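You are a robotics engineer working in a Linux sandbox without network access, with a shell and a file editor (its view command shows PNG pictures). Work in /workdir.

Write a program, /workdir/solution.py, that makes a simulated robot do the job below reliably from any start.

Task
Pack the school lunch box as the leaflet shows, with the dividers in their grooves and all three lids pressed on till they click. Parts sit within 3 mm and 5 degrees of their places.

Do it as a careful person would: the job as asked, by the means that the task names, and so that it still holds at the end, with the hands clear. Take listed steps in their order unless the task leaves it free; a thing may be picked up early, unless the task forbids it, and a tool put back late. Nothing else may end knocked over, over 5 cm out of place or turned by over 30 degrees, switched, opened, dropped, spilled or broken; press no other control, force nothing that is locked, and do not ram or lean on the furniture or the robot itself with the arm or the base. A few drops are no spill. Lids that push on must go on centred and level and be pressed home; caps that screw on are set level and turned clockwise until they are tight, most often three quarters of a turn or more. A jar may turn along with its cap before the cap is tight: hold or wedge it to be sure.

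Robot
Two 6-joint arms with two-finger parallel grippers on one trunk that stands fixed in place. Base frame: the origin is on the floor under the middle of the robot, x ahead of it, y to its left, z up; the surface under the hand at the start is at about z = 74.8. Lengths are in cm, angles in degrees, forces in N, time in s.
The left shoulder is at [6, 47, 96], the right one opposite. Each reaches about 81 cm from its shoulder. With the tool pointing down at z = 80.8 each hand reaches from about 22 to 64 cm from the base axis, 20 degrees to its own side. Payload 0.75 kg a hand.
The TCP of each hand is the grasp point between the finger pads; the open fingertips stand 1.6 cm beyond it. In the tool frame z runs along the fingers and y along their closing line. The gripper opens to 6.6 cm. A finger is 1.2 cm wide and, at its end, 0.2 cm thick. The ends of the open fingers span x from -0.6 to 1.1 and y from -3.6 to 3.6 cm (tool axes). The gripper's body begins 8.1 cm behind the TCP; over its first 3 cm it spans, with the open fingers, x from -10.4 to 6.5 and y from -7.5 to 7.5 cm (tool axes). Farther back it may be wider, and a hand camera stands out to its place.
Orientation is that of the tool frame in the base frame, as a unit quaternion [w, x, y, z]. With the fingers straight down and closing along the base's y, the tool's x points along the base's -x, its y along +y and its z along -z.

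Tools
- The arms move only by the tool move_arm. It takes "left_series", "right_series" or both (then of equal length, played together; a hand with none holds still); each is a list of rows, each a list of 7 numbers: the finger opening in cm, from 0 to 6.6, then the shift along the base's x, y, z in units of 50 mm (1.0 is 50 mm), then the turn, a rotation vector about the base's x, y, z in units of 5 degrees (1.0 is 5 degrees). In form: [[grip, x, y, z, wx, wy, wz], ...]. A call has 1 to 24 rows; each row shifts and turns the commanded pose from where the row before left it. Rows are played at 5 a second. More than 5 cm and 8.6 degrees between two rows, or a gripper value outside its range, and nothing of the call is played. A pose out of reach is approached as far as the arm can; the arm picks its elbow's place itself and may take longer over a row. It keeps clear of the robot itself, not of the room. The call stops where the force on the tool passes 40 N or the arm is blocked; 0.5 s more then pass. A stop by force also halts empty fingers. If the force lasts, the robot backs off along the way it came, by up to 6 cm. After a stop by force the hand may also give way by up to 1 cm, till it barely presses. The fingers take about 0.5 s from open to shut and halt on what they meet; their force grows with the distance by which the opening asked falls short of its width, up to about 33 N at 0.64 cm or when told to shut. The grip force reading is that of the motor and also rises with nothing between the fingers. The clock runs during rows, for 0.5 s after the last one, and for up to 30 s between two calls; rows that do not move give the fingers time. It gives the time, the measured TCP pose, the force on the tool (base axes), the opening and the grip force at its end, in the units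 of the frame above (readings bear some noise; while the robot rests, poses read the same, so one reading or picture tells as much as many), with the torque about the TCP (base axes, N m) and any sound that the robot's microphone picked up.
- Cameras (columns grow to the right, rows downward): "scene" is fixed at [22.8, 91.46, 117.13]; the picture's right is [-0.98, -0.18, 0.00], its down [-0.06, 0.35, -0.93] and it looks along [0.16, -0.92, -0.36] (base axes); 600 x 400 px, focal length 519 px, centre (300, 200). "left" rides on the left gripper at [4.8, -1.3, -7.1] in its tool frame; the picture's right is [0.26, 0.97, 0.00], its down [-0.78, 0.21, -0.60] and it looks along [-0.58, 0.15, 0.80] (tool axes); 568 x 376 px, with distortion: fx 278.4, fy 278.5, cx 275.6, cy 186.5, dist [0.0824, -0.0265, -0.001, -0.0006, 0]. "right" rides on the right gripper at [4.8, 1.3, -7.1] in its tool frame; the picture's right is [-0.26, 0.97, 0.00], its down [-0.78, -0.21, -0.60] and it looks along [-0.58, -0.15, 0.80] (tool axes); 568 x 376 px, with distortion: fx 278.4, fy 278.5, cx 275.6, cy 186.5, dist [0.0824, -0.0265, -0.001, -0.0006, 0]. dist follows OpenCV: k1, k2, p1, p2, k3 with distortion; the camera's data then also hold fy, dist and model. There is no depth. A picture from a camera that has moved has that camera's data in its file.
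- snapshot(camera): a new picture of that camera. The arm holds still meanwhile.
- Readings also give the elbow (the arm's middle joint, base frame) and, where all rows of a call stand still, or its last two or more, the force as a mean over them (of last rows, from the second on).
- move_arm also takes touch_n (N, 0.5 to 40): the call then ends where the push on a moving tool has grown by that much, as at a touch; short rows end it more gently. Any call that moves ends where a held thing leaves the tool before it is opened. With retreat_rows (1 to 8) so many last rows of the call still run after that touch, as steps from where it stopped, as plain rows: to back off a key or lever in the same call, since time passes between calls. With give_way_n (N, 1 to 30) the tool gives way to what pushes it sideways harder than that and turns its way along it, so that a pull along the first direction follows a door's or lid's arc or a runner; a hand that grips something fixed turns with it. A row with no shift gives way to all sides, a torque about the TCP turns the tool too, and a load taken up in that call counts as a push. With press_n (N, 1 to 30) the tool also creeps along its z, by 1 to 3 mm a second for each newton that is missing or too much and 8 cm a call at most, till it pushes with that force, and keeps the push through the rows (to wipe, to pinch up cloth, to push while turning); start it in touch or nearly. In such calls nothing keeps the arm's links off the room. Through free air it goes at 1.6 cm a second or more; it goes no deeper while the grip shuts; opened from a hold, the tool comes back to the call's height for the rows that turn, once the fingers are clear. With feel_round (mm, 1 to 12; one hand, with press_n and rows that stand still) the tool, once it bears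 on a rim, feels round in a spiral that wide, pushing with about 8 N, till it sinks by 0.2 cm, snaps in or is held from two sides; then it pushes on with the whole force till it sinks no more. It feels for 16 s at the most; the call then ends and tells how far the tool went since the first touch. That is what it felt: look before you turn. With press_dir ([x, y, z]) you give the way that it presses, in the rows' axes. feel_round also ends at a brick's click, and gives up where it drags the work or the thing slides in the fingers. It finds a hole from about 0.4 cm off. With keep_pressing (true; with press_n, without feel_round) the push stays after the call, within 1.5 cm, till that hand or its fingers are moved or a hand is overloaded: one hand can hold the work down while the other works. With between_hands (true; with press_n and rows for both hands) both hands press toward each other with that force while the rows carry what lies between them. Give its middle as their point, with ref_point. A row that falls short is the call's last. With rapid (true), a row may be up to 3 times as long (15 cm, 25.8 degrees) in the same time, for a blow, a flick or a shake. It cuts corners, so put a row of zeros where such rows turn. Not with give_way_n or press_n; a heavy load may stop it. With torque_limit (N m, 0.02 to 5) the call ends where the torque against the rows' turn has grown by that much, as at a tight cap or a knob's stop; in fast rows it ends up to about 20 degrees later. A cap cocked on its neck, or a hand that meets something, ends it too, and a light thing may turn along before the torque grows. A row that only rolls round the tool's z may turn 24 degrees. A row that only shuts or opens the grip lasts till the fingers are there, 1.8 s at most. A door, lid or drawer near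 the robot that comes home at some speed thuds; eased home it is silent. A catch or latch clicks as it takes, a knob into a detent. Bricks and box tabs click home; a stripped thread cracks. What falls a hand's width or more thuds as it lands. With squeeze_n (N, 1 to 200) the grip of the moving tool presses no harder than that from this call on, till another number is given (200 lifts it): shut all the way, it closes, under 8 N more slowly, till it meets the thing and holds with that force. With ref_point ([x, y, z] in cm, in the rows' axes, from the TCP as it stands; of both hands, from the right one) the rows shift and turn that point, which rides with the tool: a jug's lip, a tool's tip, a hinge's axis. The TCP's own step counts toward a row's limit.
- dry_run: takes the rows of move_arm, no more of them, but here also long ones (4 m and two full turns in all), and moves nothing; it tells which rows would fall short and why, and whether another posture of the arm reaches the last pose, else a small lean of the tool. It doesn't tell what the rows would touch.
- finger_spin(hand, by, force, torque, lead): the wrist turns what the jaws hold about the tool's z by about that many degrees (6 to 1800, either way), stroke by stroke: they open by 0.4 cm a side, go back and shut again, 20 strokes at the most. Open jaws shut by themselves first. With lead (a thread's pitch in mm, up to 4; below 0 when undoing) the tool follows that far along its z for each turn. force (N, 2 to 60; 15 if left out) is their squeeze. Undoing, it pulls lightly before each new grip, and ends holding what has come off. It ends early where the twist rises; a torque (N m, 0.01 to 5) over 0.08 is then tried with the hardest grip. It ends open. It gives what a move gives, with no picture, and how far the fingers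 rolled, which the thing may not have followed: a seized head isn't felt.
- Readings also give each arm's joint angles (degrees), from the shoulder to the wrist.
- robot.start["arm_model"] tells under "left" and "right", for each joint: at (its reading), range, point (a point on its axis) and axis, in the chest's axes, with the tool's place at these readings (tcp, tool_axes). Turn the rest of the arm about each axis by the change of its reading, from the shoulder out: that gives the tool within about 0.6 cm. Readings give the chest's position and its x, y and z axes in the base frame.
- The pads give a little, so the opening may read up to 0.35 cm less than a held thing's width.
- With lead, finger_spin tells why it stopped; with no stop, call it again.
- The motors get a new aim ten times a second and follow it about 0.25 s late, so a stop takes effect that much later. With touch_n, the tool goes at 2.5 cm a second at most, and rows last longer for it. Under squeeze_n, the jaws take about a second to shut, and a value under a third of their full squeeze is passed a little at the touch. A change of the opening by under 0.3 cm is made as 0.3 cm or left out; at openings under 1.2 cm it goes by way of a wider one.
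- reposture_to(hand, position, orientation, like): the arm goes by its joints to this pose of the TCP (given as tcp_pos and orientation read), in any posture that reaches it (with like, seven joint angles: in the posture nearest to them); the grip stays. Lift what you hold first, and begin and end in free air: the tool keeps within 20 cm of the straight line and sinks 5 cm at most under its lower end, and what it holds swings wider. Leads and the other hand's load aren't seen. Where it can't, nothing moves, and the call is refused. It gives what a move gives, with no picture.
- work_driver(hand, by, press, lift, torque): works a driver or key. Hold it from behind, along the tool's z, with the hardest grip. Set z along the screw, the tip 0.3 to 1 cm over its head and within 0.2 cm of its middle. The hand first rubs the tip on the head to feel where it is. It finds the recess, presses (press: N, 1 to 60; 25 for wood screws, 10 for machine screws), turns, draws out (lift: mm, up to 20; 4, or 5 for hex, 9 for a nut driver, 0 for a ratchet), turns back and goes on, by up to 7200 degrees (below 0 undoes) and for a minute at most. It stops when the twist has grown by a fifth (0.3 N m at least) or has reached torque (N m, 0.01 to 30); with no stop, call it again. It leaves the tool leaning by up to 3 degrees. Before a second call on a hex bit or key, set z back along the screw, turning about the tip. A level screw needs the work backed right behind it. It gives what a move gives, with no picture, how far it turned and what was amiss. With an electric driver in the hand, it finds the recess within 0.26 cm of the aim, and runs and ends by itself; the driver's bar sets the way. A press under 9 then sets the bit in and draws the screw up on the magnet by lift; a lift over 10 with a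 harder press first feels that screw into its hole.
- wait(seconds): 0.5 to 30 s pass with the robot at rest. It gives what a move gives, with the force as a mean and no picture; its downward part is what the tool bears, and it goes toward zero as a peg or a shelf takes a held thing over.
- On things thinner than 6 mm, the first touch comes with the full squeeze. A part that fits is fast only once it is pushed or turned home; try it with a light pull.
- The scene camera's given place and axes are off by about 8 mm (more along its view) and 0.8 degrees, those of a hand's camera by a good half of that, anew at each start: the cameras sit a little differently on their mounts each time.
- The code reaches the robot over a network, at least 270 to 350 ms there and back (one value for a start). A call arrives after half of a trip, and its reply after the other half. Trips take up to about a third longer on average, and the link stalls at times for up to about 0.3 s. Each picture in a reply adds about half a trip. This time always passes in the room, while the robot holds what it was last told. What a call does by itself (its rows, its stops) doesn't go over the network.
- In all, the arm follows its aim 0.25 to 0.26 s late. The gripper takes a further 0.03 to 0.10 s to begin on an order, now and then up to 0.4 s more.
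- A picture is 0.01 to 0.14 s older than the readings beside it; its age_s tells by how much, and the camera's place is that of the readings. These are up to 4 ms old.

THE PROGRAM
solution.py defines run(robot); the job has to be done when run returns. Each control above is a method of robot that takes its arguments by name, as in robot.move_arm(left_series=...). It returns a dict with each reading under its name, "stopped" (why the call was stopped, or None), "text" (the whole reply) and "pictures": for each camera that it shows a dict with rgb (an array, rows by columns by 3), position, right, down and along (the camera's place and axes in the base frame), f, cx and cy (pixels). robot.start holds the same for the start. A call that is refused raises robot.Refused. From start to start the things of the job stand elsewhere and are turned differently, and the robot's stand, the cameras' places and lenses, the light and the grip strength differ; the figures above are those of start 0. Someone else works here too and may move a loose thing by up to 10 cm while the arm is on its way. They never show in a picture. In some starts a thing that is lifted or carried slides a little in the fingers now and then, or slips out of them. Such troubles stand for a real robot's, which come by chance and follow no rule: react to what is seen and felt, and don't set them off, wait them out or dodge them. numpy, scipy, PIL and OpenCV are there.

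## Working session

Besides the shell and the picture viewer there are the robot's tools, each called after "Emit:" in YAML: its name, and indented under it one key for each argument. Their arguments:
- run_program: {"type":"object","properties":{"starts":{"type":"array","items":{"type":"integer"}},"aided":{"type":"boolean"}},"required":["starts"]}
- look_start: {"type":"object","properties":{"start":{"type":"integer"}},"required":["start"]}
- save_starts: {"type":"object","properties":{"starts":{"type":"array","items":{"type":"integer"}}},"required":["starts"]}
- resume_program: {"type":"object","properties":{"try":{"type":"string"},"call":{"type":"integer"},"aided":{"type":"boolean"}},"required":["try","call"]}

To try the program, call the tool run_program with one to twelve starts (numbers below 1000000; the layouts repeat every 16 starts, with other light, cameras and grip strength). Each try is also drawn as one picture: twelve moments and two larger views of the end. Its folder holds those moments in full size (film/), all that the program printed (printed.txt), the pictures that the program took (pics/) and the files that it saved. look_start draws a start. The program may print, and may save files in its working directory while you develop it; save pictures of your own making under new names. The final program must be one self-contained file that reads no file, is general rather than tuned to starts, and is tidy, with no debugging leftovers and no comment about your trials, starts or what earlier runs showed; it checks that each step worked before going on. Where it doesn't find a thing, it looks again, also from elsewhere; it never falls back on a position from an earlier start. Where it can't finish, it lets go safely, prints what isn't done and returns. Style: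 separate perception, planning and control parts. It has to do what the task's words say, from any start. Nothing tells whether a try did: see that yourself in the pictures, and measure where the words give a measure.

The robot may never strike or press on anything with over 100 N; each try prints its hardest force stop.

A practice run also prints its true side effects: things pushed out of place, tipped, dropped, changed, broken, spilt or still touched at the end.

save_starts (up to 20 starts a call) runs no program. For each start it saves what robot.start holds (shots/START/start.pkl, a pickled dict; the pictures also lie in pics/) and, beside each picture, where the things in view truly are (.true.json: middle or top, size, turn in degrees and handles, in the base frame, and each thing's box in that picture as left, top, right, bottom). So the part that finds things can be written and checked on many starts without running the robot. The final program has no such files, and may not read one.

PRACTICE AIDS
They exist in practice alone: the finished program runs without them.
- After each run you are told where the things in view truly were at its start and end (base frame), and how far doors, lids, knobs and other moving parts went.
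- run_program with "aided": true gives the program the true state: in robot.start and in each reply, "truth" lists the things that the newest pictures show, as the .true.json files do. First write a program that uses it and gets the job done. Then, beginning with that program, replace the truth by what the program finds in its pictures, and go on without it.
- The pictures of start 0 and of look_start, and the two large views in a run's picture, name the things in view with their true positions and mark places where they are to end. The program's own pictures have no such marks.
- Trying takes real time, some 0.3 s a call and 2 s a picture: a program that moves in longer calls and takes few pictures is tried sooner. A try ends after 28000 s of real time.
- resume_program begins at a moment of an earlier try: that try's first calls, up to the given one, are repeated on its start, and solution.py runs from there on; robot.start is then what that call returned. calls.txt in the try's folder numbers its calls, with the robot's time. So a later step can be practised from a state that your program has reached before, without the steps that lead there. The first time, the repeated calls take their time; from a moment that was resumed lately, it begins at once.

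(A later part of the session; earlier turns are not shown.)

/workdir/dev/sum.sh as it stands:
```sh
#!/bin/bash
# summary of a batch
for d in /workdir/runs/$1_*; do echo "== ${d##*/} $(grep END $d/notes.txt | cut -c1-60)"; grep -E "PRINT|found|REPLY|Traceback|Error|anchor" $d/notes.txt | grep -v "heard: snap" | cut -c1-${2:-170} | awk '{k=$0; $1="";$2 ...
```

Emit:
run_program:
  starts: [44,45,46,47,48,49,51,54,56,57,58,59]
  aided: true

```text
start 44: the program ran to its end; ended at 9844 s after 3317 calls; force stops 0; side effects: lunch sandwich0 on the floor; lunch sandwich1 on the floor; picture: runs/017_start44/film.png
truly, at the start (base frame, cm): teal lunch box middle [56.2, 8.8, 77.1], turned -90.0 degrees; long divider middle [44.7, 43.8, 78.0], turned 0.0 degrees; short divider middle [44.4, 29.6, 78.0], turned 0.0 degrees; long divider middle [49.0, 43.8, 78.0], turned 0.0 degrees; short divider middle [48.7, 29.6, 78.0], turned 0.0 degrees; freezer block middle [67.5, -15.4, 76.8], turned 0.0 degrees; sandwich quarter middle [43.1, -1.9, 76.2], turned -20.0 degrees; sandwich quarter middle [43.7, -36.3, 77.1], turned 61.0 degrees; purple snack pot middle [59.0, -11.4, 78.5], turned -90.0 degrees; yellow snack pot middle [59.0, -21.2, 78.5], turned -90.0 degrees; satsuma middle [51.6, -16.9, 78.0], turned -90.0 degrees; chocolate muffin middle [42.9, -21.3, 78.3], turned 106.0 degrees; purple pot lid middle [67.5, -31.0, 76.6], turned -90.0 degrees; yellow pot lid middle [59.0, -31.0, 76.6], turned -90.0 degrees; lunch box lid middle [61.4, 38.8, 78.5], turned -90.0 degrees
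truly, at the end (base frame, cm): 
Giving up: the sandwich can't be put in its place.
Not done: sandwich, sandwich, purple pot, yellow pot, purple pot lid, yellow pot lid, muffin, satsuma, box lid.

start 45: the program ran to its end; ended at 2174 s after 969 calls; force stops 0; side effects: none; picture: runs/017_start45/film.png
truly, at the start (base frame, cm): teal lunch box middle [46.2, 8.8, 77.1], turned -90.0 degrees; long divider middle [34.7, 43.8, 78.0], turned 0.0 degrees; short divider middle [34.4, 29.6, 78.0], turned 0.0 degrees; long divider middle [39.0, 43.8, 78.0], turned 0.0 degrees; short divider middle [38.7, 29.6, 78.0], turned 0.0 degrees; freezer block middle [57.5, -15.4, 76.8], turned 0.0 degrees; sandwich quarter middle [33.7, -22.5, 77.4], turned -139.0 degrees; sandwich quarter middle [35.2, -31.7, 77.4], turned -90.0 degrees; purple snack pot middle [29.4, -13.7, 77.8], turned -14.0 degrees; yellow snack pot middle [49.0, -21.2, 78.5], turned -90.0 degrees; satsuma middle [32.2, -0.3, 76.8], turned 165.0 degrees; chocolate muffin middle [41.6, -25.5, 78.3], turned -90.0 degrees; purple pot lid middle [57.5, -31.0, 76.6], turned -90.0 degrees; yellow pot lid middle [49.0, -31.0, 76.6], turned -90.0 degrees; lunch box lid middle [51.4, 38.8, 78.5], turned -90.0 degrees; grey snack board middle [46.2, -21.2, 75.4], turned -90.0 degrees
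truly, at the end (base frame, cm): teal lunch box middle [32.5, 3.3, 77.1], turned -91.0 degrees; long divider middle [32.4, -0.6, 77.2], turned -92.0 degrees; short divider middle [32.7, 10.4, 77.2], turned -1.0 degrees; long divider middle [32.7, 7.1, 77.2], turned 88.0 degrees; short divider middle [32.3, -3.8, 77.2], turned -1.0 degrees; freezer block middle [32.4, 3.3, 76.0], turned -92.0 degrees; sandwich quarter middle [36.1, 3.2, 78.2], turned -91.0 degrees; sandwich quarter middle [28.9, 3.4, 78.2], turned 89.0 degrees; purple snack pot middle [36.4, 10.2, 77.7], turned -15.0 degrees; satsuma middle [28.3, -3.9, 77.2], turned 146.0 degrees; chocolate muffin middle [36.1, -3.8, 77.5], turned -76.0 degrees; purple pot lid middle [36.4, 10.2, 80.2], turned -18.0 degrees; yellow pot lid middle [28.8, 10.6, 80.2], turned -15.0 degrees; lunch box lid middle [32.5, 3.3, 81.2], turned -91.0 degrees; white draining board middle [45.8, 38.8, 76.0], turned -90.0 degrees; grey snack board middle [46.2, -21.2, 75.4], turned -90.0 degrees
The lunch box is packed and closed.

start 46: the program ran to its end; ended at 1893 s after 859 calls; force stops 0; side effects: none; picture: runs/017_start46/film.png
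truly, at the start (base frame, cm): teal lunch box middle [46.2, 13.8, 77.1], turned -90.0 degrees; long divider middle [34.7, 48.8, 78.0], turned 0.0 degrees; short divider middle [34.4, 34.6, 78.0], turned 0.0 degrees; long divider middle [39.0, 48.8, 78.0], turned 0.0 degrees; short divider middle [38.7, 34.6, 78.0], turned 0.0 degrees; freezer block middle [57.5, -10.4, 76.8], turned 0.0 degrees; sandwich quarter middle [32.0, 4.0, 76.2], turned 111.0 degrees; sandwich quarter middle [33.2, -23.9, 77.4], turned 79.0 degrees; purple snack pot middle [49.0, -6.4, 78.5], turned -90.0 degrees; yellow snack pot middle [49.0, -16.2, 78.5], turned -90.0 degrees; satsuma middle [41.6, -11.9, 78.0], turned -90.0 degrees; chocolate muffin middle [41.6, -20.5, 78.3], turned -90.0 degrees; purple pot lid middle [57.5, -26.0, 76.6], turned -90.0 degrees; yellow pot lid middle [32.4, -14.4, 76.6], turned 111.0 degrees; lunch box lid middle [51.4, 43.8, 78.5], turned -90.0 degrees; grey snack board middle [46.2, -16.2, 75.4], turned -90.0 degrees
truly, at the end (base frame, cm): teal lunch box middle [46.9, 13.4, 77.1], turned -89.0 degrees; long divider middle [47.0, 9.6, 77.2], turned -89.0 degrees; short divider middle [46.8, 20.6, 77.2], turned 1.0 degrees; long divider middle [46.8, 17.2, 77.2], turned 91.0 degrees; short divider middle [47.1, 6.3, 77.2], turned 1.0 degrees; freezer block middle [46.8, 13.5, 76.0], turned 91.0 degrees; sandwich quarter middle [50.4, 13.5, 78.2], turned 91.0 degrees; sandwich quarter middle [43.5, 13.3, 78.2], turned -89.0 degrees; purple snack pot middle [50.6, 20.6, 77.7], turned -103.0 degrees; yellow snack pot middle [42.8, 20.5, 77.7], turned -29.0 degrees; satsuma middle [43.1, 6.3, 77.2], turned -60.0 degrees; chocolate muffin middle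 [50.8, 6.3, 77.5], turned -43.0 degrees; purple pot lid middle [50.6, 20.6, 80.2], turned -14.0 degrees; yellow pot lid middle [42.8, 20.5, 80.2], turned 173.0 degrees; lunch box lid middle [46.9, 13.4, 81.1], turned -89.0 degrees; white draining board middle [46.3, 43.8, 76.0], turned -90.0 degrees
The lunch box is packed and closed.

start 47: the program ran to its end; ended at 2115 s after 914 calls; force stops 0; side effects: none; picture: runs/017_start47/film.png
truly, at the start (base frame, cm): teal lunch box middle [46.2, -6.2, 77.1], turned -90.0 degrees; long divider middle [34.7, 28.8, 78.0], turned 0.0 degrees; short divider middle [34.4, 14.6, 78.0], turned 0.0 degrees; long divider middle [39.0, 28.8, 78.0], turned 0.0 degrees; short divider middle [38.7, 14.6, 78.0], turned 0.0 degrees; freezer block middle [56.9, -30.6, 76.8], turned -1.0 degrees; sandwich quarter middle [34.6, -25.6, 77.4], turned -91.0 degrees; sandwich quarter middle [31.0, -50.7, 77.2], turned 134.0 degrees; purple snack pot middle [30.5, -2.4, 77.3], turned -99.0 degrees; yellow snack pot middle [48.3, -36.3, 78.5], turned -91.0 degrees; satsuma middle [30.2, -16.7, 76.8], turned -120.0 degrees; chocolate muffin middle [40.9, -40.5, 78.3], turned -91.0 degrees; purple pot lid middle [56.7, -46.2, 76.6], turned -91.0 degrees; yellow pot lid middle [33.9, -35.7, 76.6], turned -179.0 degrees; lunch box lid middle [51.4, 23.8, 78.5], turned -90.0 degrees; grey snack board middle [45.5, -36.2, 75.4], turned -91.0 degrees
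truly, at the end (base frame, cm): teal lunch box middle [37.3, -2.7, 77.1], turned -91.0 degrees; long divider middle [37.2, -6.5, 77.2], turned -91.0 degrees; short divider middle [37.4, 4.5, 77.2], turned 0.0 degrees; long divider middle [37.4, 1.2, 77.2], turned 89.0 degrees; short divider middle [37.2, -9.8, 77.2], turned 0.0 degrees; freezer block middle [37.4, -2.6, 76.0], turned -91.0 degrees; sandwich quarter middle [40.8, -2.7, 78.2], turned -90.0 degrees; sandwich quarter middle [33.8, -2.6, 78.2], turned 90.0 degrees; purple snack pot middle [41.3, 4.4, 77.7], turned -68.0 degrees; satsuma middle [33.6, -9.8, 77.2], turned -117.0 degrees; chocolate muffin middle [41.0, -9.8, 77.5], turned -46.0 degrees; purple pot lid middle [41.3, 4.4, 80.3], turned -60.0 degrees; yellow pot lid middle [33.5, 4.4, 80.2], turned 151.0 degrees; lunch box lid middle [37.3, -2.7, 81.1], turned -91.0 degrees; grey snack board middle [45.5, -36.2, 75.4], turned -91.0 degrees; white draining board middle [46.2, 23.8, 76.0], turned -90.0 degrees
The lunch box is packed and closed.

start 48: the program ran to its end; ended at 1879 s after 816 calls; force stops 0; side effects: none; picture: runs/017_start48/film.png
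truly, at the start (base frame, cm): teal lunch box middle [46.2, 3.8, 77.1], turned -90.0 degrees; long divider middle [34.7, 38.8, 78.0], turned 0.0 degrees; short divider middle [34.4, 24.6, 78.0], turned 0.0 degrees; long divider middle [39.0, 38.8, 78.0], turned 0.0 degrees; short divider middle [38.7, 24.6, 78.0], turned 0.0 degrees; freezer block middle [57.5, -20.4, 76.8], turned 0.0 degrees; sandwich quarter middle [33.2, -6.5, 76.2], turned 9.0 degrees; sandwich quarter middle [35.2, -36.7, 77.4], turned -90.0 degrees; purple snack pot middle [49.0, -16.4, 78.5], turned -90.0 degrees; yellow snack pot middle [49.0, -26.2, 78.5], turned -90.0 degrees; satsuma middle [41.6, -21.9, 78.0], turned -90.0 degrees; chocolate muffin middle [41.6, -30.5, 78.3], turned -90.0 degrees; purple pot lid middle [31.0, -27.2, 76.4], turned 133.0 degrees; yellow pot lid middle [49.0, -36.0, 76.6], turned -90.0 degrees; lunch box lid middle [51.4, 33.8, 78.5], turned -90.0 degrees; grey snack board middle [46.2, -26.2, 75.4], turned -90.0 degrees
truly, at the end (base frame, cm): teal lunch box middle [36.8, -0.6, 77.1], turned -90.0 degrees; long divider middle [36.7, -4.5, 77.2], turned -90.0 degrees; short divider middle [36.8, 6.6, 77.2], turned 0.0 degrees; long divider middle [36.8, 3.3, 77.2], turned 90.0 degrees; short divider middle [36.7, -7.7, 77.2], turned 0.0 degrees; freezer block middle [36.9, -0.6, 76.0], turned -90.0 degrees; sandwich quarter middle [40.3, -0.7, 78.2], turned -90.0 degrees; sandwich quarter middle [33.2, -0.6, 78.2], turned -90.0 degrees; purple snack pot middle [40.5, 6.5, 77.7], turned -89.0 degrees; yellow snack pot middle [33.1, 6.4, 77.7], turned -61.0 degrees; satsuma middle [33.0, -7.8, 77.2], turned -74.0 degrees; chocolate muffin middle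 [40.6, -7.9, 77.5], turned -62.0 degrees; purple pot lid middle [40.5, 6.5, 80.2], turned 16.0 degrees; yellow pot lid middle [33.1, 6.4, 80.2], turned -14.0 degrees; lunch box lid middle [36.8, -0.6, 81.1], turned -90.0 degrees; white draining board middle [46.2, 33.8, 76.0], turned -90.0 degrees
The lunch box is packed and closed.

start 49: the program ran to its end; ended at 2075 s after 943 calls; force stops 0; side effects: none; picture: runs/017_start49/film.png
truly, at the start (base frame, cm): teal lunch box middle [46.2, 13.8, 77.1], turned -90.0 degrees; long divider middle [34.7, 48.8, 78.0], turned 0.0 degrees; short divider middle [34.4, 34.6, 78.0], turned 0.0 degrees; long divider middle [39.0, 48.8, 78.0], turned 0.0 degrees; short divider middle [38.7, 34.6, 78.0], turned 0.0 degrees; freezer block middle [56.5, -10.6, 76.8], turned 0.0 degrees; sandwich quarter middle [31.6, -3.4, 77.4], turned -43.0 degrees; sandwich quarter middle [30.5, -31.3, 77.1], turned 174.0 degrees; purple snack pot middle [48.0, -6.6, 78.5], turned -90.0 degrees; yellow snack pot middle [48.0, -16.4, 78.5], turned -90.0 degrees; satsuma middle [40.6, -12.1, 78.0], turned -90.0 degrees; chocolate muffin middle [32.3, -16.7, 78.3], turned -159.0 degrees; purple pot lid middle [56.6, -26.2, 76.6], turned -90.0 degrees; yellow pot lid middle [48.1, -26.2, 76.6], turned -90.0 degrees; lunch box lid middle [51.4, 43.8, 78.5], turned -90.0 degrees; grey snack board middle [45.2, -16.4, 75.4], turned -90.0 degrees
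truly, at the end (base frame, cm): teal lunch box middle [46.6, 14.3, 77.1], turned -90.0 degrees; long divider middle [46.6, 10.4, 77.2], turned -90.0 degrees; short divider middle [46.6, 21.4, 77.2], turned 0.0 degrees; long divider middle [46.6, 18.1, 77.2], turned 90.0 degrees; short divider middle [46.6, 7.1, 77.2], turned 0.0 degrees; freezer block middle [46.6, 14.3, 76.0], turned 90.0 degrees; sandwich quarter middle [50.2, 14.2, 78.2], turned 90.0 degrees; sandwich quarter middle [43.3, 14.3, 78.2], turned 90.0 degrees; purple snack pot middle [50.5, 21.4, 77.7], turned -104.0 degrees; yellow snack pot middle [42.9, 21.4, 77.7], turned -30.0 degrees; satsuma middle [42.7, 7.3, 77.2], turned -93.0 degrees; chocolate muffin middle [50.4, 7.2, 77.5], turned -157.0 degrees; purple pot lid middle [50.5, 21.4, 80.2], turned -23.0 degrees; yellow pot lid middle [42.9, 21.4, 80.2], turned -30.0 degrees; lunch box lid middle [46.6, 14.3, 81.1], turned -90.0 degrees; white draining board middle [46.4, 43.8, 76.0], turned -90.0 degrees
The lunch box is packed and closed.

start 51: the program ran to its end; ended at 1073 s after 467 calls; force stops 0; side effects: none; picture: runs/017_start51/film.png
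truly, at the start (base frame, cm): teal lunch box middle [46.2, 3.8, 77.1], turned -90.0 degrees; long divider middle [34.1, 39.1, 78.0], turned -2.0 degrees; short divider middle [33.5, 24.9, 78.0], turned -2.0 degrees; long divider middle [38.4, 39.0, 78.0], turned -2.0 degrees; short divider middle [37.8, 24.8, 78.0], turned -2.0 degrees; freezer block middle [57.5, -20.4, 76.8], turned 0.0 degrees; sandwich quarter middle [35.2, -15.7, 77.4], turned -90.0 degrees; sandwich quarter middle [31.4, -41.3, 76.9], turned -99.0 degrees; purple snack pot middle [31.1, 2.3, 77.3], turned -95.0 degrees; yellow snack pot middle [49.0, -26.2, 78.5], turned -90.0 degrees; satsuma middle [41.6, -21.9, 78.0], turned -90.0 degrees; chocolate muffin middle [33.5, -23.6, 78.3], turned -140.0 degrees; purple pot lid middle [57.5, -36.0, 76.6], turned -90.0 degrees; yellow pot lid middle [49.0, -36.0, 76.6], turned -90.0 degrees; lunch box lid middle [50.7, 33.7, 78.5], turned -92.0 degrees; grey snack board middle [46.2, -26.2, 75.4], turned -90.0 degrees
truly, at the end (base frame, cm): teal lunch box middle [37.5, -0.2, 77.1], turned -89.0 degrees; long divider middle [37.6, -4.0, 77.2], turned -89.0 degrees; short divider middle [37.4, 7.0, 77.2], turned 1.0 degrees; long divider middle [37.5, 3.6, 77.2], turned 91.0 degrees; short divider middle [37.6, -7.3, 77.2], turned 0.0 degrees; freezer block middle [37.5, -0.2, 76.0], turned -91.0 degrees; sandwich quarter middle [40.9, -0.2, 78.2], turned -90.0 degrees; sandwich quarter middle [31.6, -41.5, 76.9], turned -103.0 degrees; purple snack pot middle [48.5, -16.8, 78.5], turned -126.0 degrees; yellow snack pot middle [49.0, -26.2, 78.5], turned -90.0 degrees; satsuma middle [41.6, -21.9, 78.0], turned -90.0 degrees; chocolate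 muffin middle [33.5, -23.6, 78.3], turned -140.0 degrees; purple pot lid middle [57.5, -36.0, 76.6], turned -90.0 degrees; yellow pot lid middle [49.0, -36.0, 76.6], turned -90.0 degrees; lunch box lid middle [50.6, 33.7, 78.5], turned -92.0 degrees; white draining board middle [45.5, 33.8, 76.0], turned -92.0 degrees
Giving up: the sandwich can't be put in its place.
Not done: sandwich, purple pot, yellow pot, purple pot lid, yellow pot lid, muffin, satsuma, box lid.

start 54: the program ran to its end; ended at 1898 s after 831 calls; force stops 0; side effects: none; picture: runs/017_start54/film.png
truly, at the start (base frame, cm): teal lunch box middle [46.2, 3.8, 77.1], turned -90.0 degrees; long divider middle [33.8, 41.2, 78.0], turned 3.0 degrees; short divider middle [34.2, 27.0, 78.0], turned 3.0 degrees; long divider middle [38.1, 41.4, 78.0], turned 3.0 degrees; short divider middle [38.5, 27.2, 78.0], turned 3.0 degrees; freezer block middle [57.5, -20.4, 76.8], turned 0.0 degrees; sandwich quarter middle [33.4, -12.9, 77.4], turned 52.0 degrees; sandwich quarter middle [32.7, -39.5, 77.4], turned 34.0 degrees; purple snack pot middle [49.0, -16.4, 78.5], turned -90.0 degrees; yellow snack pot middle [49.0, -26.2, 78.5], turned -90.0 degrees; satsuma middle [33.7, -23.9, 78.0], turned -122.0 degrees; chocolate muffin middle [41.6, -30.5, 78.3], turned -90.0 degrees; purple pot lid middle [57.5, -36.0, 76.6], turned -90.0 degrees; yellow pot lid middle [49.0, -36.0, 76.6], turned -90.0 degrees; lunch box lid middle [50.8, 37.0, 78.5], turned -87.0 degrees; grey snack board middle [46.2, -26.2, 75.4], turned -90.0 degrees
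truly, at the end (base frame, cm): teal lunch box middle [36.4, -0.3, 77.1], turned -88.0 degrees; long divider middle [36.4, -4.2, 77.2], turned -88.0 degrees; short divider middle [36.2, 6.9, 77.2], turned 2.0 degrees; long divider middle [36.3, 3.6, 77.2], turned 92.0 degrees; short divider middle [36.5, -7.4, 77.2], turned 2.0 degrees; freezer block middle [36.4, -0.3, 76.0], turned -88.0 degrees; sandwich quarter middle [39.8, -0.2, 78.2], turned 92.0 degrees; sandwich quarter middle [32.9, -0.5, 78.2], turned -89.0 degrees; purple snack pot middle [40.0, 7.0, 77.7], turned -30.0 degrees; yellow snack pot middle [32.5, 6.7, 77.7], turned -74.0 degrees; satsuma middle [32.9, -7.5, 77.2], turned -118.0 degrees; chocolate muffin middle [40.3, -7.2, 77.5], turned -58.0 degrees; purple pot lid middle [40.0, 7.0, 80.3], turned 1.0 degrees; yellow pot lid middle [32.5, 6.7, 80.2], turned 3.0 degrees; lunch box lid middle [36.4, -0.3, 81.1], turned -88.0 degrees; white draining board middle [45.6, 36.8, 76.0], turned -87.0 degrees
The lunch box is packed and closed.

start 56: the program ran to its end; ended at 660 s after 258 calls; force stops 0; side effects: none; picture: runs/017_start56/film.png
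truly, at the start (base frame, cm): teal lunch box middle [46.2, 3.8, 77.1], turned -90.0 degrees; long divider middle [34.7, 38.8, 78.0], turned 0.0 degrees; short divider middle [34.4, 24.6, 78.0], turned 0.0 degrees; long divider middle [39.0, 38.8, 78.0], turned 0.0 degrees; short divider middle [38.7, 24.6, 78.0], turned 0.0 degrees; freezer block middle [57.5, -20.4, 76.8], turned 0.0 degrees; sandwich quarter middle [35.2, -15.7, 77.4], turned -90.0 degrees; sandwich quarter middle [30.2, -40.2, 77.0], turned 4.0 degrees; purple snack pot middle [30.4, -1.8, 77.3], turned 75.0 degrees; yellow snack pot middle [49.0, -26.2, 78.5], turned -90.0 degrees; satsuma middle [41.6, -21.9, 78.0], turned -90.0 degrees; chocolate muffin middle [41.6, -30.5, 78.3], turned -90.0 degrees; purple pot lid middle [57.5, -36.0, 76.6], turned -90.0 degrees; yellow pot lid middle [32.5, -25.0, 76.6], turned 17.0 degrees; lunch box lid middle [51.4, 33.8, 78.5], turned -90.0 degrees; grey snack board middle [46.2, -26.2, 75.4], turned -90.0 degrees
truly, at the end (base frame, cm): teal lunch box middle [37.6, 0.0, 77.1], turned -88.0 degrees; long divider middle [35.9, 38.7, 78.0], turned 0.0 degrees; short divider middle [34.5, 24.6, 78.0], turned 0.0 degrees; long divider middle [37.4, 3.8, 77.2], turned 92.0 degrees; short divider middle [38.8, 24.6, 78.0], turned 0.0 degrees; freezer block middle [57.5, -20.4, 76.8], turned 0.0 degrees; sandwich quarter middle [35.2, -15.7, 77.4], turned -90.0 degrees; sandwich quarter middle [30.2, -40.2, 77.0], turned 4.0 degrees; purple snack pot middle [48.4, -16.8, 78.5], turned 45.0 degrees; yellow snack pot middle [49.0, -26.2, 78.5], turned -90.0 degrees; satsuma middle [41.6, -21.9, 78.0], turned -90.0 degrees; chocolate muffin middle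 [41.6, -30.5, 78.3], turned -90.0 degrees; purple pot lid middle [57.5, -36.0, 76.6], turned -90.0 degrees; yellow pot lid middle [32.5, -25.0, 76.6], turned 17.0 degrees; lunch box lid middle [51.5, 33.8, 78.5], turned -90.0 degrees; white draining board middle [46.3, 33.8, 76.0], turned -90.0 degrees
Giving up: the long divider can't be put in its place.
Not done: long divider, short divider, short divider, freezer block, sandwich, sandwich, purple pot, yellow pot, purple pot lid, yellow pot lid, muffin, satsuma, box lid.

start 57: the program ran to its end; ended at 1986 s after 889 calls; force stops 0; side effects: none; picture: runs/017_start57/film.png
truly, at the start (base frame, cm): teal lunch box middle [46.2, -6.2, 77.1], turned -90.0 degrees; long divider middle [34.3, 30.9, 78.0], turned -1.0 degrees; short divider middle [33.8, 16.7, 78.0], turned -1.0 degrees; long divider middle [38.6, 30.8, 78.0], turned -1.0 degrees; short divider middle [38.1, 16.6, 78.0], turned -1.0 degrees; freezer block middle [57.5, -30.4, 76.8], turned 0.0 degrees; sandwich quarter middle [31.7, -18.5, 76.2], turned -126.0 degrees; sandwich quarter middle [33.1, -48.3, 77.4], turned -120.0 degrees; purple snack pot middle [29.4, -38.5, 77.9], turned 75.0 degrees; yellow snack pot middle [49.0, -36.2, 78.5], turned -90.0 degrees; satsuma middle [33.3, -30.9, 78.0], turned -174.0 degrees; chocolate muffin middle [41.6, -40.5, 78.3], turned -90.0 degrees; purple pot lid middle [57.5, -46.0, 76.6], turned -90.0 degrees; yellow pot lid middle [49.0, -46.0, 76.6], turned -90.0 degrees; lunch box lid middle [50.9, 25.6, 78.5], turned -91.0 degrees; grey snack board middle [46.2, -36.2, 75.4], turned -90.0 degrees
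truly, at the end (base frame, cm): teal lunch box middle [37.7, 0.0, 77.1], turned -91.0 degrees; long divider middle [37.8, 3.8, 77.2], turned 89.0 degrees; short divider middle [37.8, 7.1, 77.2], turned 0.0 degrees; long divider middle [37.6, -3.9, 77.2], turned -91.0 degrees; short divider middle [37.6, -7.2, 77.2], turned 0.0 degrees; freezer block middle [37.7, -0.1, 76.0], turned -91.0 degrees; sandwich quarter middle [41.1, -0.2, 78.2], turned -91.0 degrees; sandwich quarter middle [34.2, 0.1, 78.2], turned 90.0 degrees; purple snack pot middle [41.6, 7.0, 77.7], turned -108.0 degrees; yellow snack pot middle [33.9, 7.0, 77.7], turned -77.0 degrees; satsuma middle [33.9, -7.1, 77.2], turned -157.0 degrees; chocolate muffin middle [41.4, -7.3, 77.5], turned -45.0 degrees; purple pot lid middle [41.6, 7.0, 80.2], turned -1.0 degrees; yellow pot lid middle [33.9, 7.1, 80.3], turned -77.0 degrees; lunch box lid middle [37.7, 0.0, 81.2], turned -91.0 degrees; grey snack board middle [46.2, -36.2, 75.4], turned -90.0 degrees
The lunch box is packed and closed.

start 58: the program ran to its end; ended at 1154 s after 499 calls; force stops 0; side effects: none; picture: runs/017_start58/film.png
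truly, at the start (base frame, cm): teal lunch box middle [51.2, -6.2, 77.1], turned -90.0 degrees; long divider middle [39.7, 28.8, 78.0], turned 0.0 degrees; short divider middle [39.4, 14.6, 78.0], turned 0.0 degrees; long divider middle [44.0, 28.8, 78.0], turned 0.0 degrees; short divider middle [43.7, 14.6, 78.0], turned 0.0 degrees; freezer block middle [62.5, -30.4, 76.8], turned 0.0 degrees; sandwich quarter middle [37.8, -17.0, 76.2], turned -172.0 degrees; sandwich quarter middle [37.4, -51.1, 77.0], turned 90.0 degrees; purple snack pot middle [38.0, -25.0, 78.5], turned 78.0 degrees; yellow snack pot middle [54.0, -36.2, 78.5], turned -90.0 degrees; satsuma middle [46.6, -31.9, 78.0], turned -90.0 degrees; chocolate muffin middle [46.6, -40.5, 78.3], turned -90.0 degrees; purple pot lid middle [38.2, -35.6, 76.6], turned 169.0 degrees; yellow pot lid middle [54.0, -46.0, 76.6], turned -90.0 degrees; lunch box lid middle [56.4, 23.8, 78.5], turned -90.0 degrees; grey snack board middle [51.2, -36.2, 75.4], turned -90.0 degrees
truly, at the end (base frame, cm): teal lunch box middle [43.0, -2.2, 77.1], turned -89.0 degrees; long divider middle [43.1, -6.0, 77.2], turned -89.0 degrees; short divider middle [42.9, 5.0, 77.2], turned 1.0 degrees; long divider middle [43.0, 1.7, 77.2], turned 91.0 degrees; short divider middle [43.2, -9.3, 77.2], turned 1.0 degrees; freezer block middle [42.9, -2.3, 76.0], turned -89.0 degrees; sandwich quarter middle [46.5, -2.1, 78.2], turned 91.0 degrees; sandwich quarter middle [37.8, -51.4, 76.9], turned 89.0 degrees; purple snack pot middle [38.0, -25.0, 78.5], turned 78.0 degrees; yellow snack pot middle [54.0, -36.2, 78.5], turned -90.0 degrees; satsuma middle [46.6, -31.9, 78.0], turned -90.0 degrees; chocolate muffin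 middle [46.6, -40.5, 78.3], turned -90.0 degrees; purple pot lid middle [38.2, -35.6, 76.6], turned 169.0 degrees; yellow pot lid middle [54.0, -46.0, 76.6], turned -90.0 degrees; lunch box lid middle [56.4, 23.8, 78.5], turned -90.0 degrees; grey snack board middle [51.2, -36.2, 75.4], turned -90.0 degrees
Giving up: the sandwich can't be put in its place.
Not done: sandwich, purple pot, yellow pot, purple pot lid, yellow pot lid, muffin, satsuma, box lid.

start 59: the program ran to its end; ended at 2143 s after 950 calls; force stops 0; side effects: none; picture: runs/017_start59/film.png
truly, at the start (base frame, cm): teal lunch box middle [51.2, -1.2, 77.1], turned -90.0 degrees; long divider middle [39.7, 33.8, 78.0], turned 0.0 degrees; short divider middle [39.4, 19.6, 78.0], turned 0.0 degrees; long divider middle [44.0, 33.8, 78.0], turned 0.0 degrees; short divider middle [43.7, 19.6, 78.0], turned 0.0 degrees; freezer block middle [61.8, -25.4, 76.8], turned -3.0 degrees; sandwich quarter middle [38.0, -19.3, 77.4], turned -38.0 degrees; sandwich quarter middle [37.0, -45.0, 77.0], turned 177.0 degrees; purple snack pot middle [53.5, -21.0, 78.5], turned -93.0 degrees; yellow snack pot middle [53.1, -30.8, 78.5], turned -93.0 degrees; satsuma middle [35.5, -9.3, 76.8], turned -63.0 degrees; chocolate muffin middle [35.9, -30.5, 78.3], turned -130.0 degrees; purple pot lid middle [61.1, -40.9, 76.6], turned -93.0 degrees; yellow pot lid middle [52.7, -40.6, 76.6], turned -93.0 degrees; lunch box lid middle [56.4, 28.8, 78.5], turned -90.0 degrees; grey snack board middle [50.3, -30.7, 75.4], turned -93.0 degrees
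truly, at the end (base frame, cm): teal lunch box middle [41.9, -2.0, 77.1], turned -90.0 degrees; long divider middle [41.8, -5.8, 77.2], turned -90.0 degrees; short divider middle [41.8, 5.1, 77.2], turned 0.0 degrees; long divider middle [41.8, 1.9, 77.2], turned 90.0 degrees; short divider middle [41.9, -9.1, 77.2], turned 1.0 degrees; freezer block middle [41.8, -2.0, 76.0], turned -90.0 degrees; sandwich quarter middle [45.5, -2.2, 78.2], turned -90.0 degrees; sandwich quarter middle [38.6, -2.3, 78.2], turned -90.0 degrees; purple snack pot middle [45.6, 5.6, 77.7], turned -30.0 degrees; yellow snack pot middle [37.9, 5.3, 77.7], turned -80.0 degrees; satsuma middle [38.2, -9.1, 77.2], turned -63.0 degrees; chocolate muffin middle [45.8, -9.1, 77.5], turned -84.0 degrees; purple pot lid middle [45.6, 5.6, 80.3], turned -90.0 degrees; yellow pot lid middle [37.9, 5.3, 80.2], turned -1.0 degrees; lunch box lid middle [41.9, -2.0, 81.1], turned -90.0 degrees; grey snack board middle [50.3, -30.7, 75.4], turned -93.0 degrees
The lunch box is packed and closed.
```

```bash
cd /workdir; ls; wc -l src/*; bash dev/sum.sh 017 200 14
```

```text
backup
dev
notes.txt
pics
runs
shots
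solution.py
src
src_old
start0
tmp
truths.txt
view
   168 src/a_geometry.py
   113 src/b_kinematics.py
   152 src/c_belief.py
   196 src/d_pictures.py
   125 src/e_things.py
   436 src/f_scene.py
   494 src/g_planning.py
   156 src/h_control.py
   479 src/i_skills.py
   290 src/j_job.py
  2609 total
== 017_start44 1785  9844 END real 9339 cpu 2669 pictures 1532
  27   165 found 25 []
  33   185 PRINT Going on after a mishap: the sandwich isn't where it should be.
  40   207  REPLY heard: thud, thud
 186   673 found 103 [('freezer block', 3, '[ 9.51 -4.26 -0.04]', 0, 0)]
 206   751 found 113 [('freezer block', 3, '[ 9.28 -4.45 -0.04]', 0, 0)]
 226   828 found 123 [('freezer block', 3, '[ 9.34 -4.44 -0.04]', 0, 0)]
 237   873  REPLY heard: thud
 245   902 found 132 [('freezer block', 3, '[ 9.13 -4.6  -0.04]', 0, 0)]
 279  1016 found 145 [('freezer block', 3, '[ 7.94 -5.71 -0.04]', 0, 0)]
 310  1118 found 157 [('freezer block', 3, '[ 7.43 -6.15 -0.04]', 0, 0)]
 425  1521 found 216 [('sandwich', 0)]
 453  1709 found 244 [('sandwich', 0), ('sandwich', 0), ('purple pot', 11, '[11.23 19.65 -1.24]', 0, 0), ('yellow pot', 9, '[11.26 38.51 -1.17]', 0, 0), ('purple pot lid', 6, '[ 9.75 -4.08 -0.01]', 0,
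 453  1709 PRINT Going on after a mishap: the sandwich isn't to be seen.
 483  1866 found 272 [('sandwich', 0)]
== 017_start45  616  2174 END real 2177 cpu 183 pictures 353
  24   137 found 21 []
 511  1761 PRINT Going on after a mishap: the satsuma can't be lined up with its place.
 616  2174 PRINT The lunch box is packed and closed.
== 017_start46  553  1893 END real 1864 cpu 108 pictures 306
  22   120 found 19 []
 553  1893 PRINT The lunch box is packed and closed.
== 017_start47  602  2115 END real 2051 cpu 137 pictures 312
  25   148 found 22 []
 244   886  REPLY right hand out of reach, approached as far as the arm can: row 15 (row 15: the arm would meet the robot's body; short by 0.6 cm and 4.0 degrees)
 244   886 PRINT Going on after a mishap: the right arm was stopped (out of reach).
 244   886  anchor
 246   889  REPLY right hand out of reach, approached as far as the arm can: row 2 (row 2: the arm would meet the robot's body; short by 0.6 cm and 5.0 degrees)
 246   889 PRINT Going on after a mishap: the right arm was stopped (out of reach).
 246   889  anchor
 248   892  REPLY right hand out of reach, approached as far as the arm can: row 3 (row 3: the arm would meet the robot's body; short by 0.6 cm and 5.0 degrees)
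 265   942  REPLY right hand out of reach, approached as far as the arm can: row 17 (row 17: the arm would meet the robot's body; short by 0.3 cm and 4.0 degrees)
 267   945  REPLY right hand out of reach, approached as far as the arm can: row 4 (row 4: the arm would meet the robot's body; short by 0.2 cm and 5.0 degrees)
 602  2115 PRINT The lunch box is packed and closed.
== 017_start48  536  1878 END real 1817 cpu 115 pictures 280
  24   135 found 20 []
 289  1033 found 162 []
 536  1878 PRINT The lunch box is packed and closed.
== 017_start49  624  2075 END real 2071 cpu 149 pictures 319
  23   124 found 19 []
 495  1644 found 256 []
 624  2075 PRINT The lunch box is packed and closed.
== 017_start51  330  1073 END real 1154 cpu 84 pictures 137
  22   116 found 19 []
 208   732 PRINT Going on after a mishap: the right arm has no free way.
 208   732 PRINT Going on after a mishap: the right arm has no free way.
 321  1046 PRINT Giving up: the sandwich can't be put in its place.
 330  1073 PRINT Not done: sandwich, purple pot, yellow pot, purple pot lid, yellow pot lid, muffin, satsuma, box lid.
== 017_start54  536  1898 END real 1908 cpu 116 pictures 295
  22   121 found 19 []
 242   877 found 137 []
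 505  1799 PRINT Going on after a mishap: the box lid rides on the rim.
 536  1898 PRINT The lunch box is packed and closed.
== 017_start56  153   660 END real 828 cpu 126 pictures 105
  42   290 found 39 [('sandwich', 0)]
 116   530 PRINT Going on after a mishap: the long divider missed its grooves.
 124   560 PRINT Going on after a mishap: the long divider missed its grooves.
 134   596 PRINT Going on after a mishap: the long divider can't be lined up with its place.
 140   616 PRINT Going on after a mishap: the long divider can't be brought to its place.
 140   616 PRINT Going on after a mishap: the long divider can't be brought to its place.
 140   616 PRINT Giving up: the long divider can't be put in its place.
 153   660 PRINT Not done: long divider, short divider, short divider, freezer block, sandwich, sandwich, purple pot, yellow pot, purple pot lid, yellow pot lid, muffin, satsuma, box lid.
== 017_start57  576  1986 END real 1961 cpu 136 pictures 313
  24   132 found 20 []
 576  1986 PRINT The lunch box is packed and closed.
== 017_start58  351  1154 END real 1230 cpu 76 pictures 148
  23   126 found 20 []
 224   805 PRINT Going on after a mishap: the right arm has no free way.
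 224   805 PRINT Going on after a mishap: the right arm has no free way.
 342  1126 PRINT Giving up: the sandwich can't be put in its place.
 351  1154 PRINT Not done: sandwich, purple pot, yellow pot, purple pot lid, yellow pot lid, muffin, satsuma, box lid.
== 017_start59  620  2142 END real 2108 cpu 128 pictures 330
  24   136 found 21 []
 143   509 PRINT Going on after a mishap: the short divider can't be brought to its place.
 143   509 PRINT Going on after a mishap: the short divider can't be brought to its place.
 189   680 found 106 []
 297  1039 PRINT Going on after a mishap: the purple pot lid isn't where it should be.
 301  1057 found 167 []
 566  1963 PRINT Going on after a mishap: the box lid rides on the rim.
 620  2142 PRINT The lunch box is packed and closed.
```

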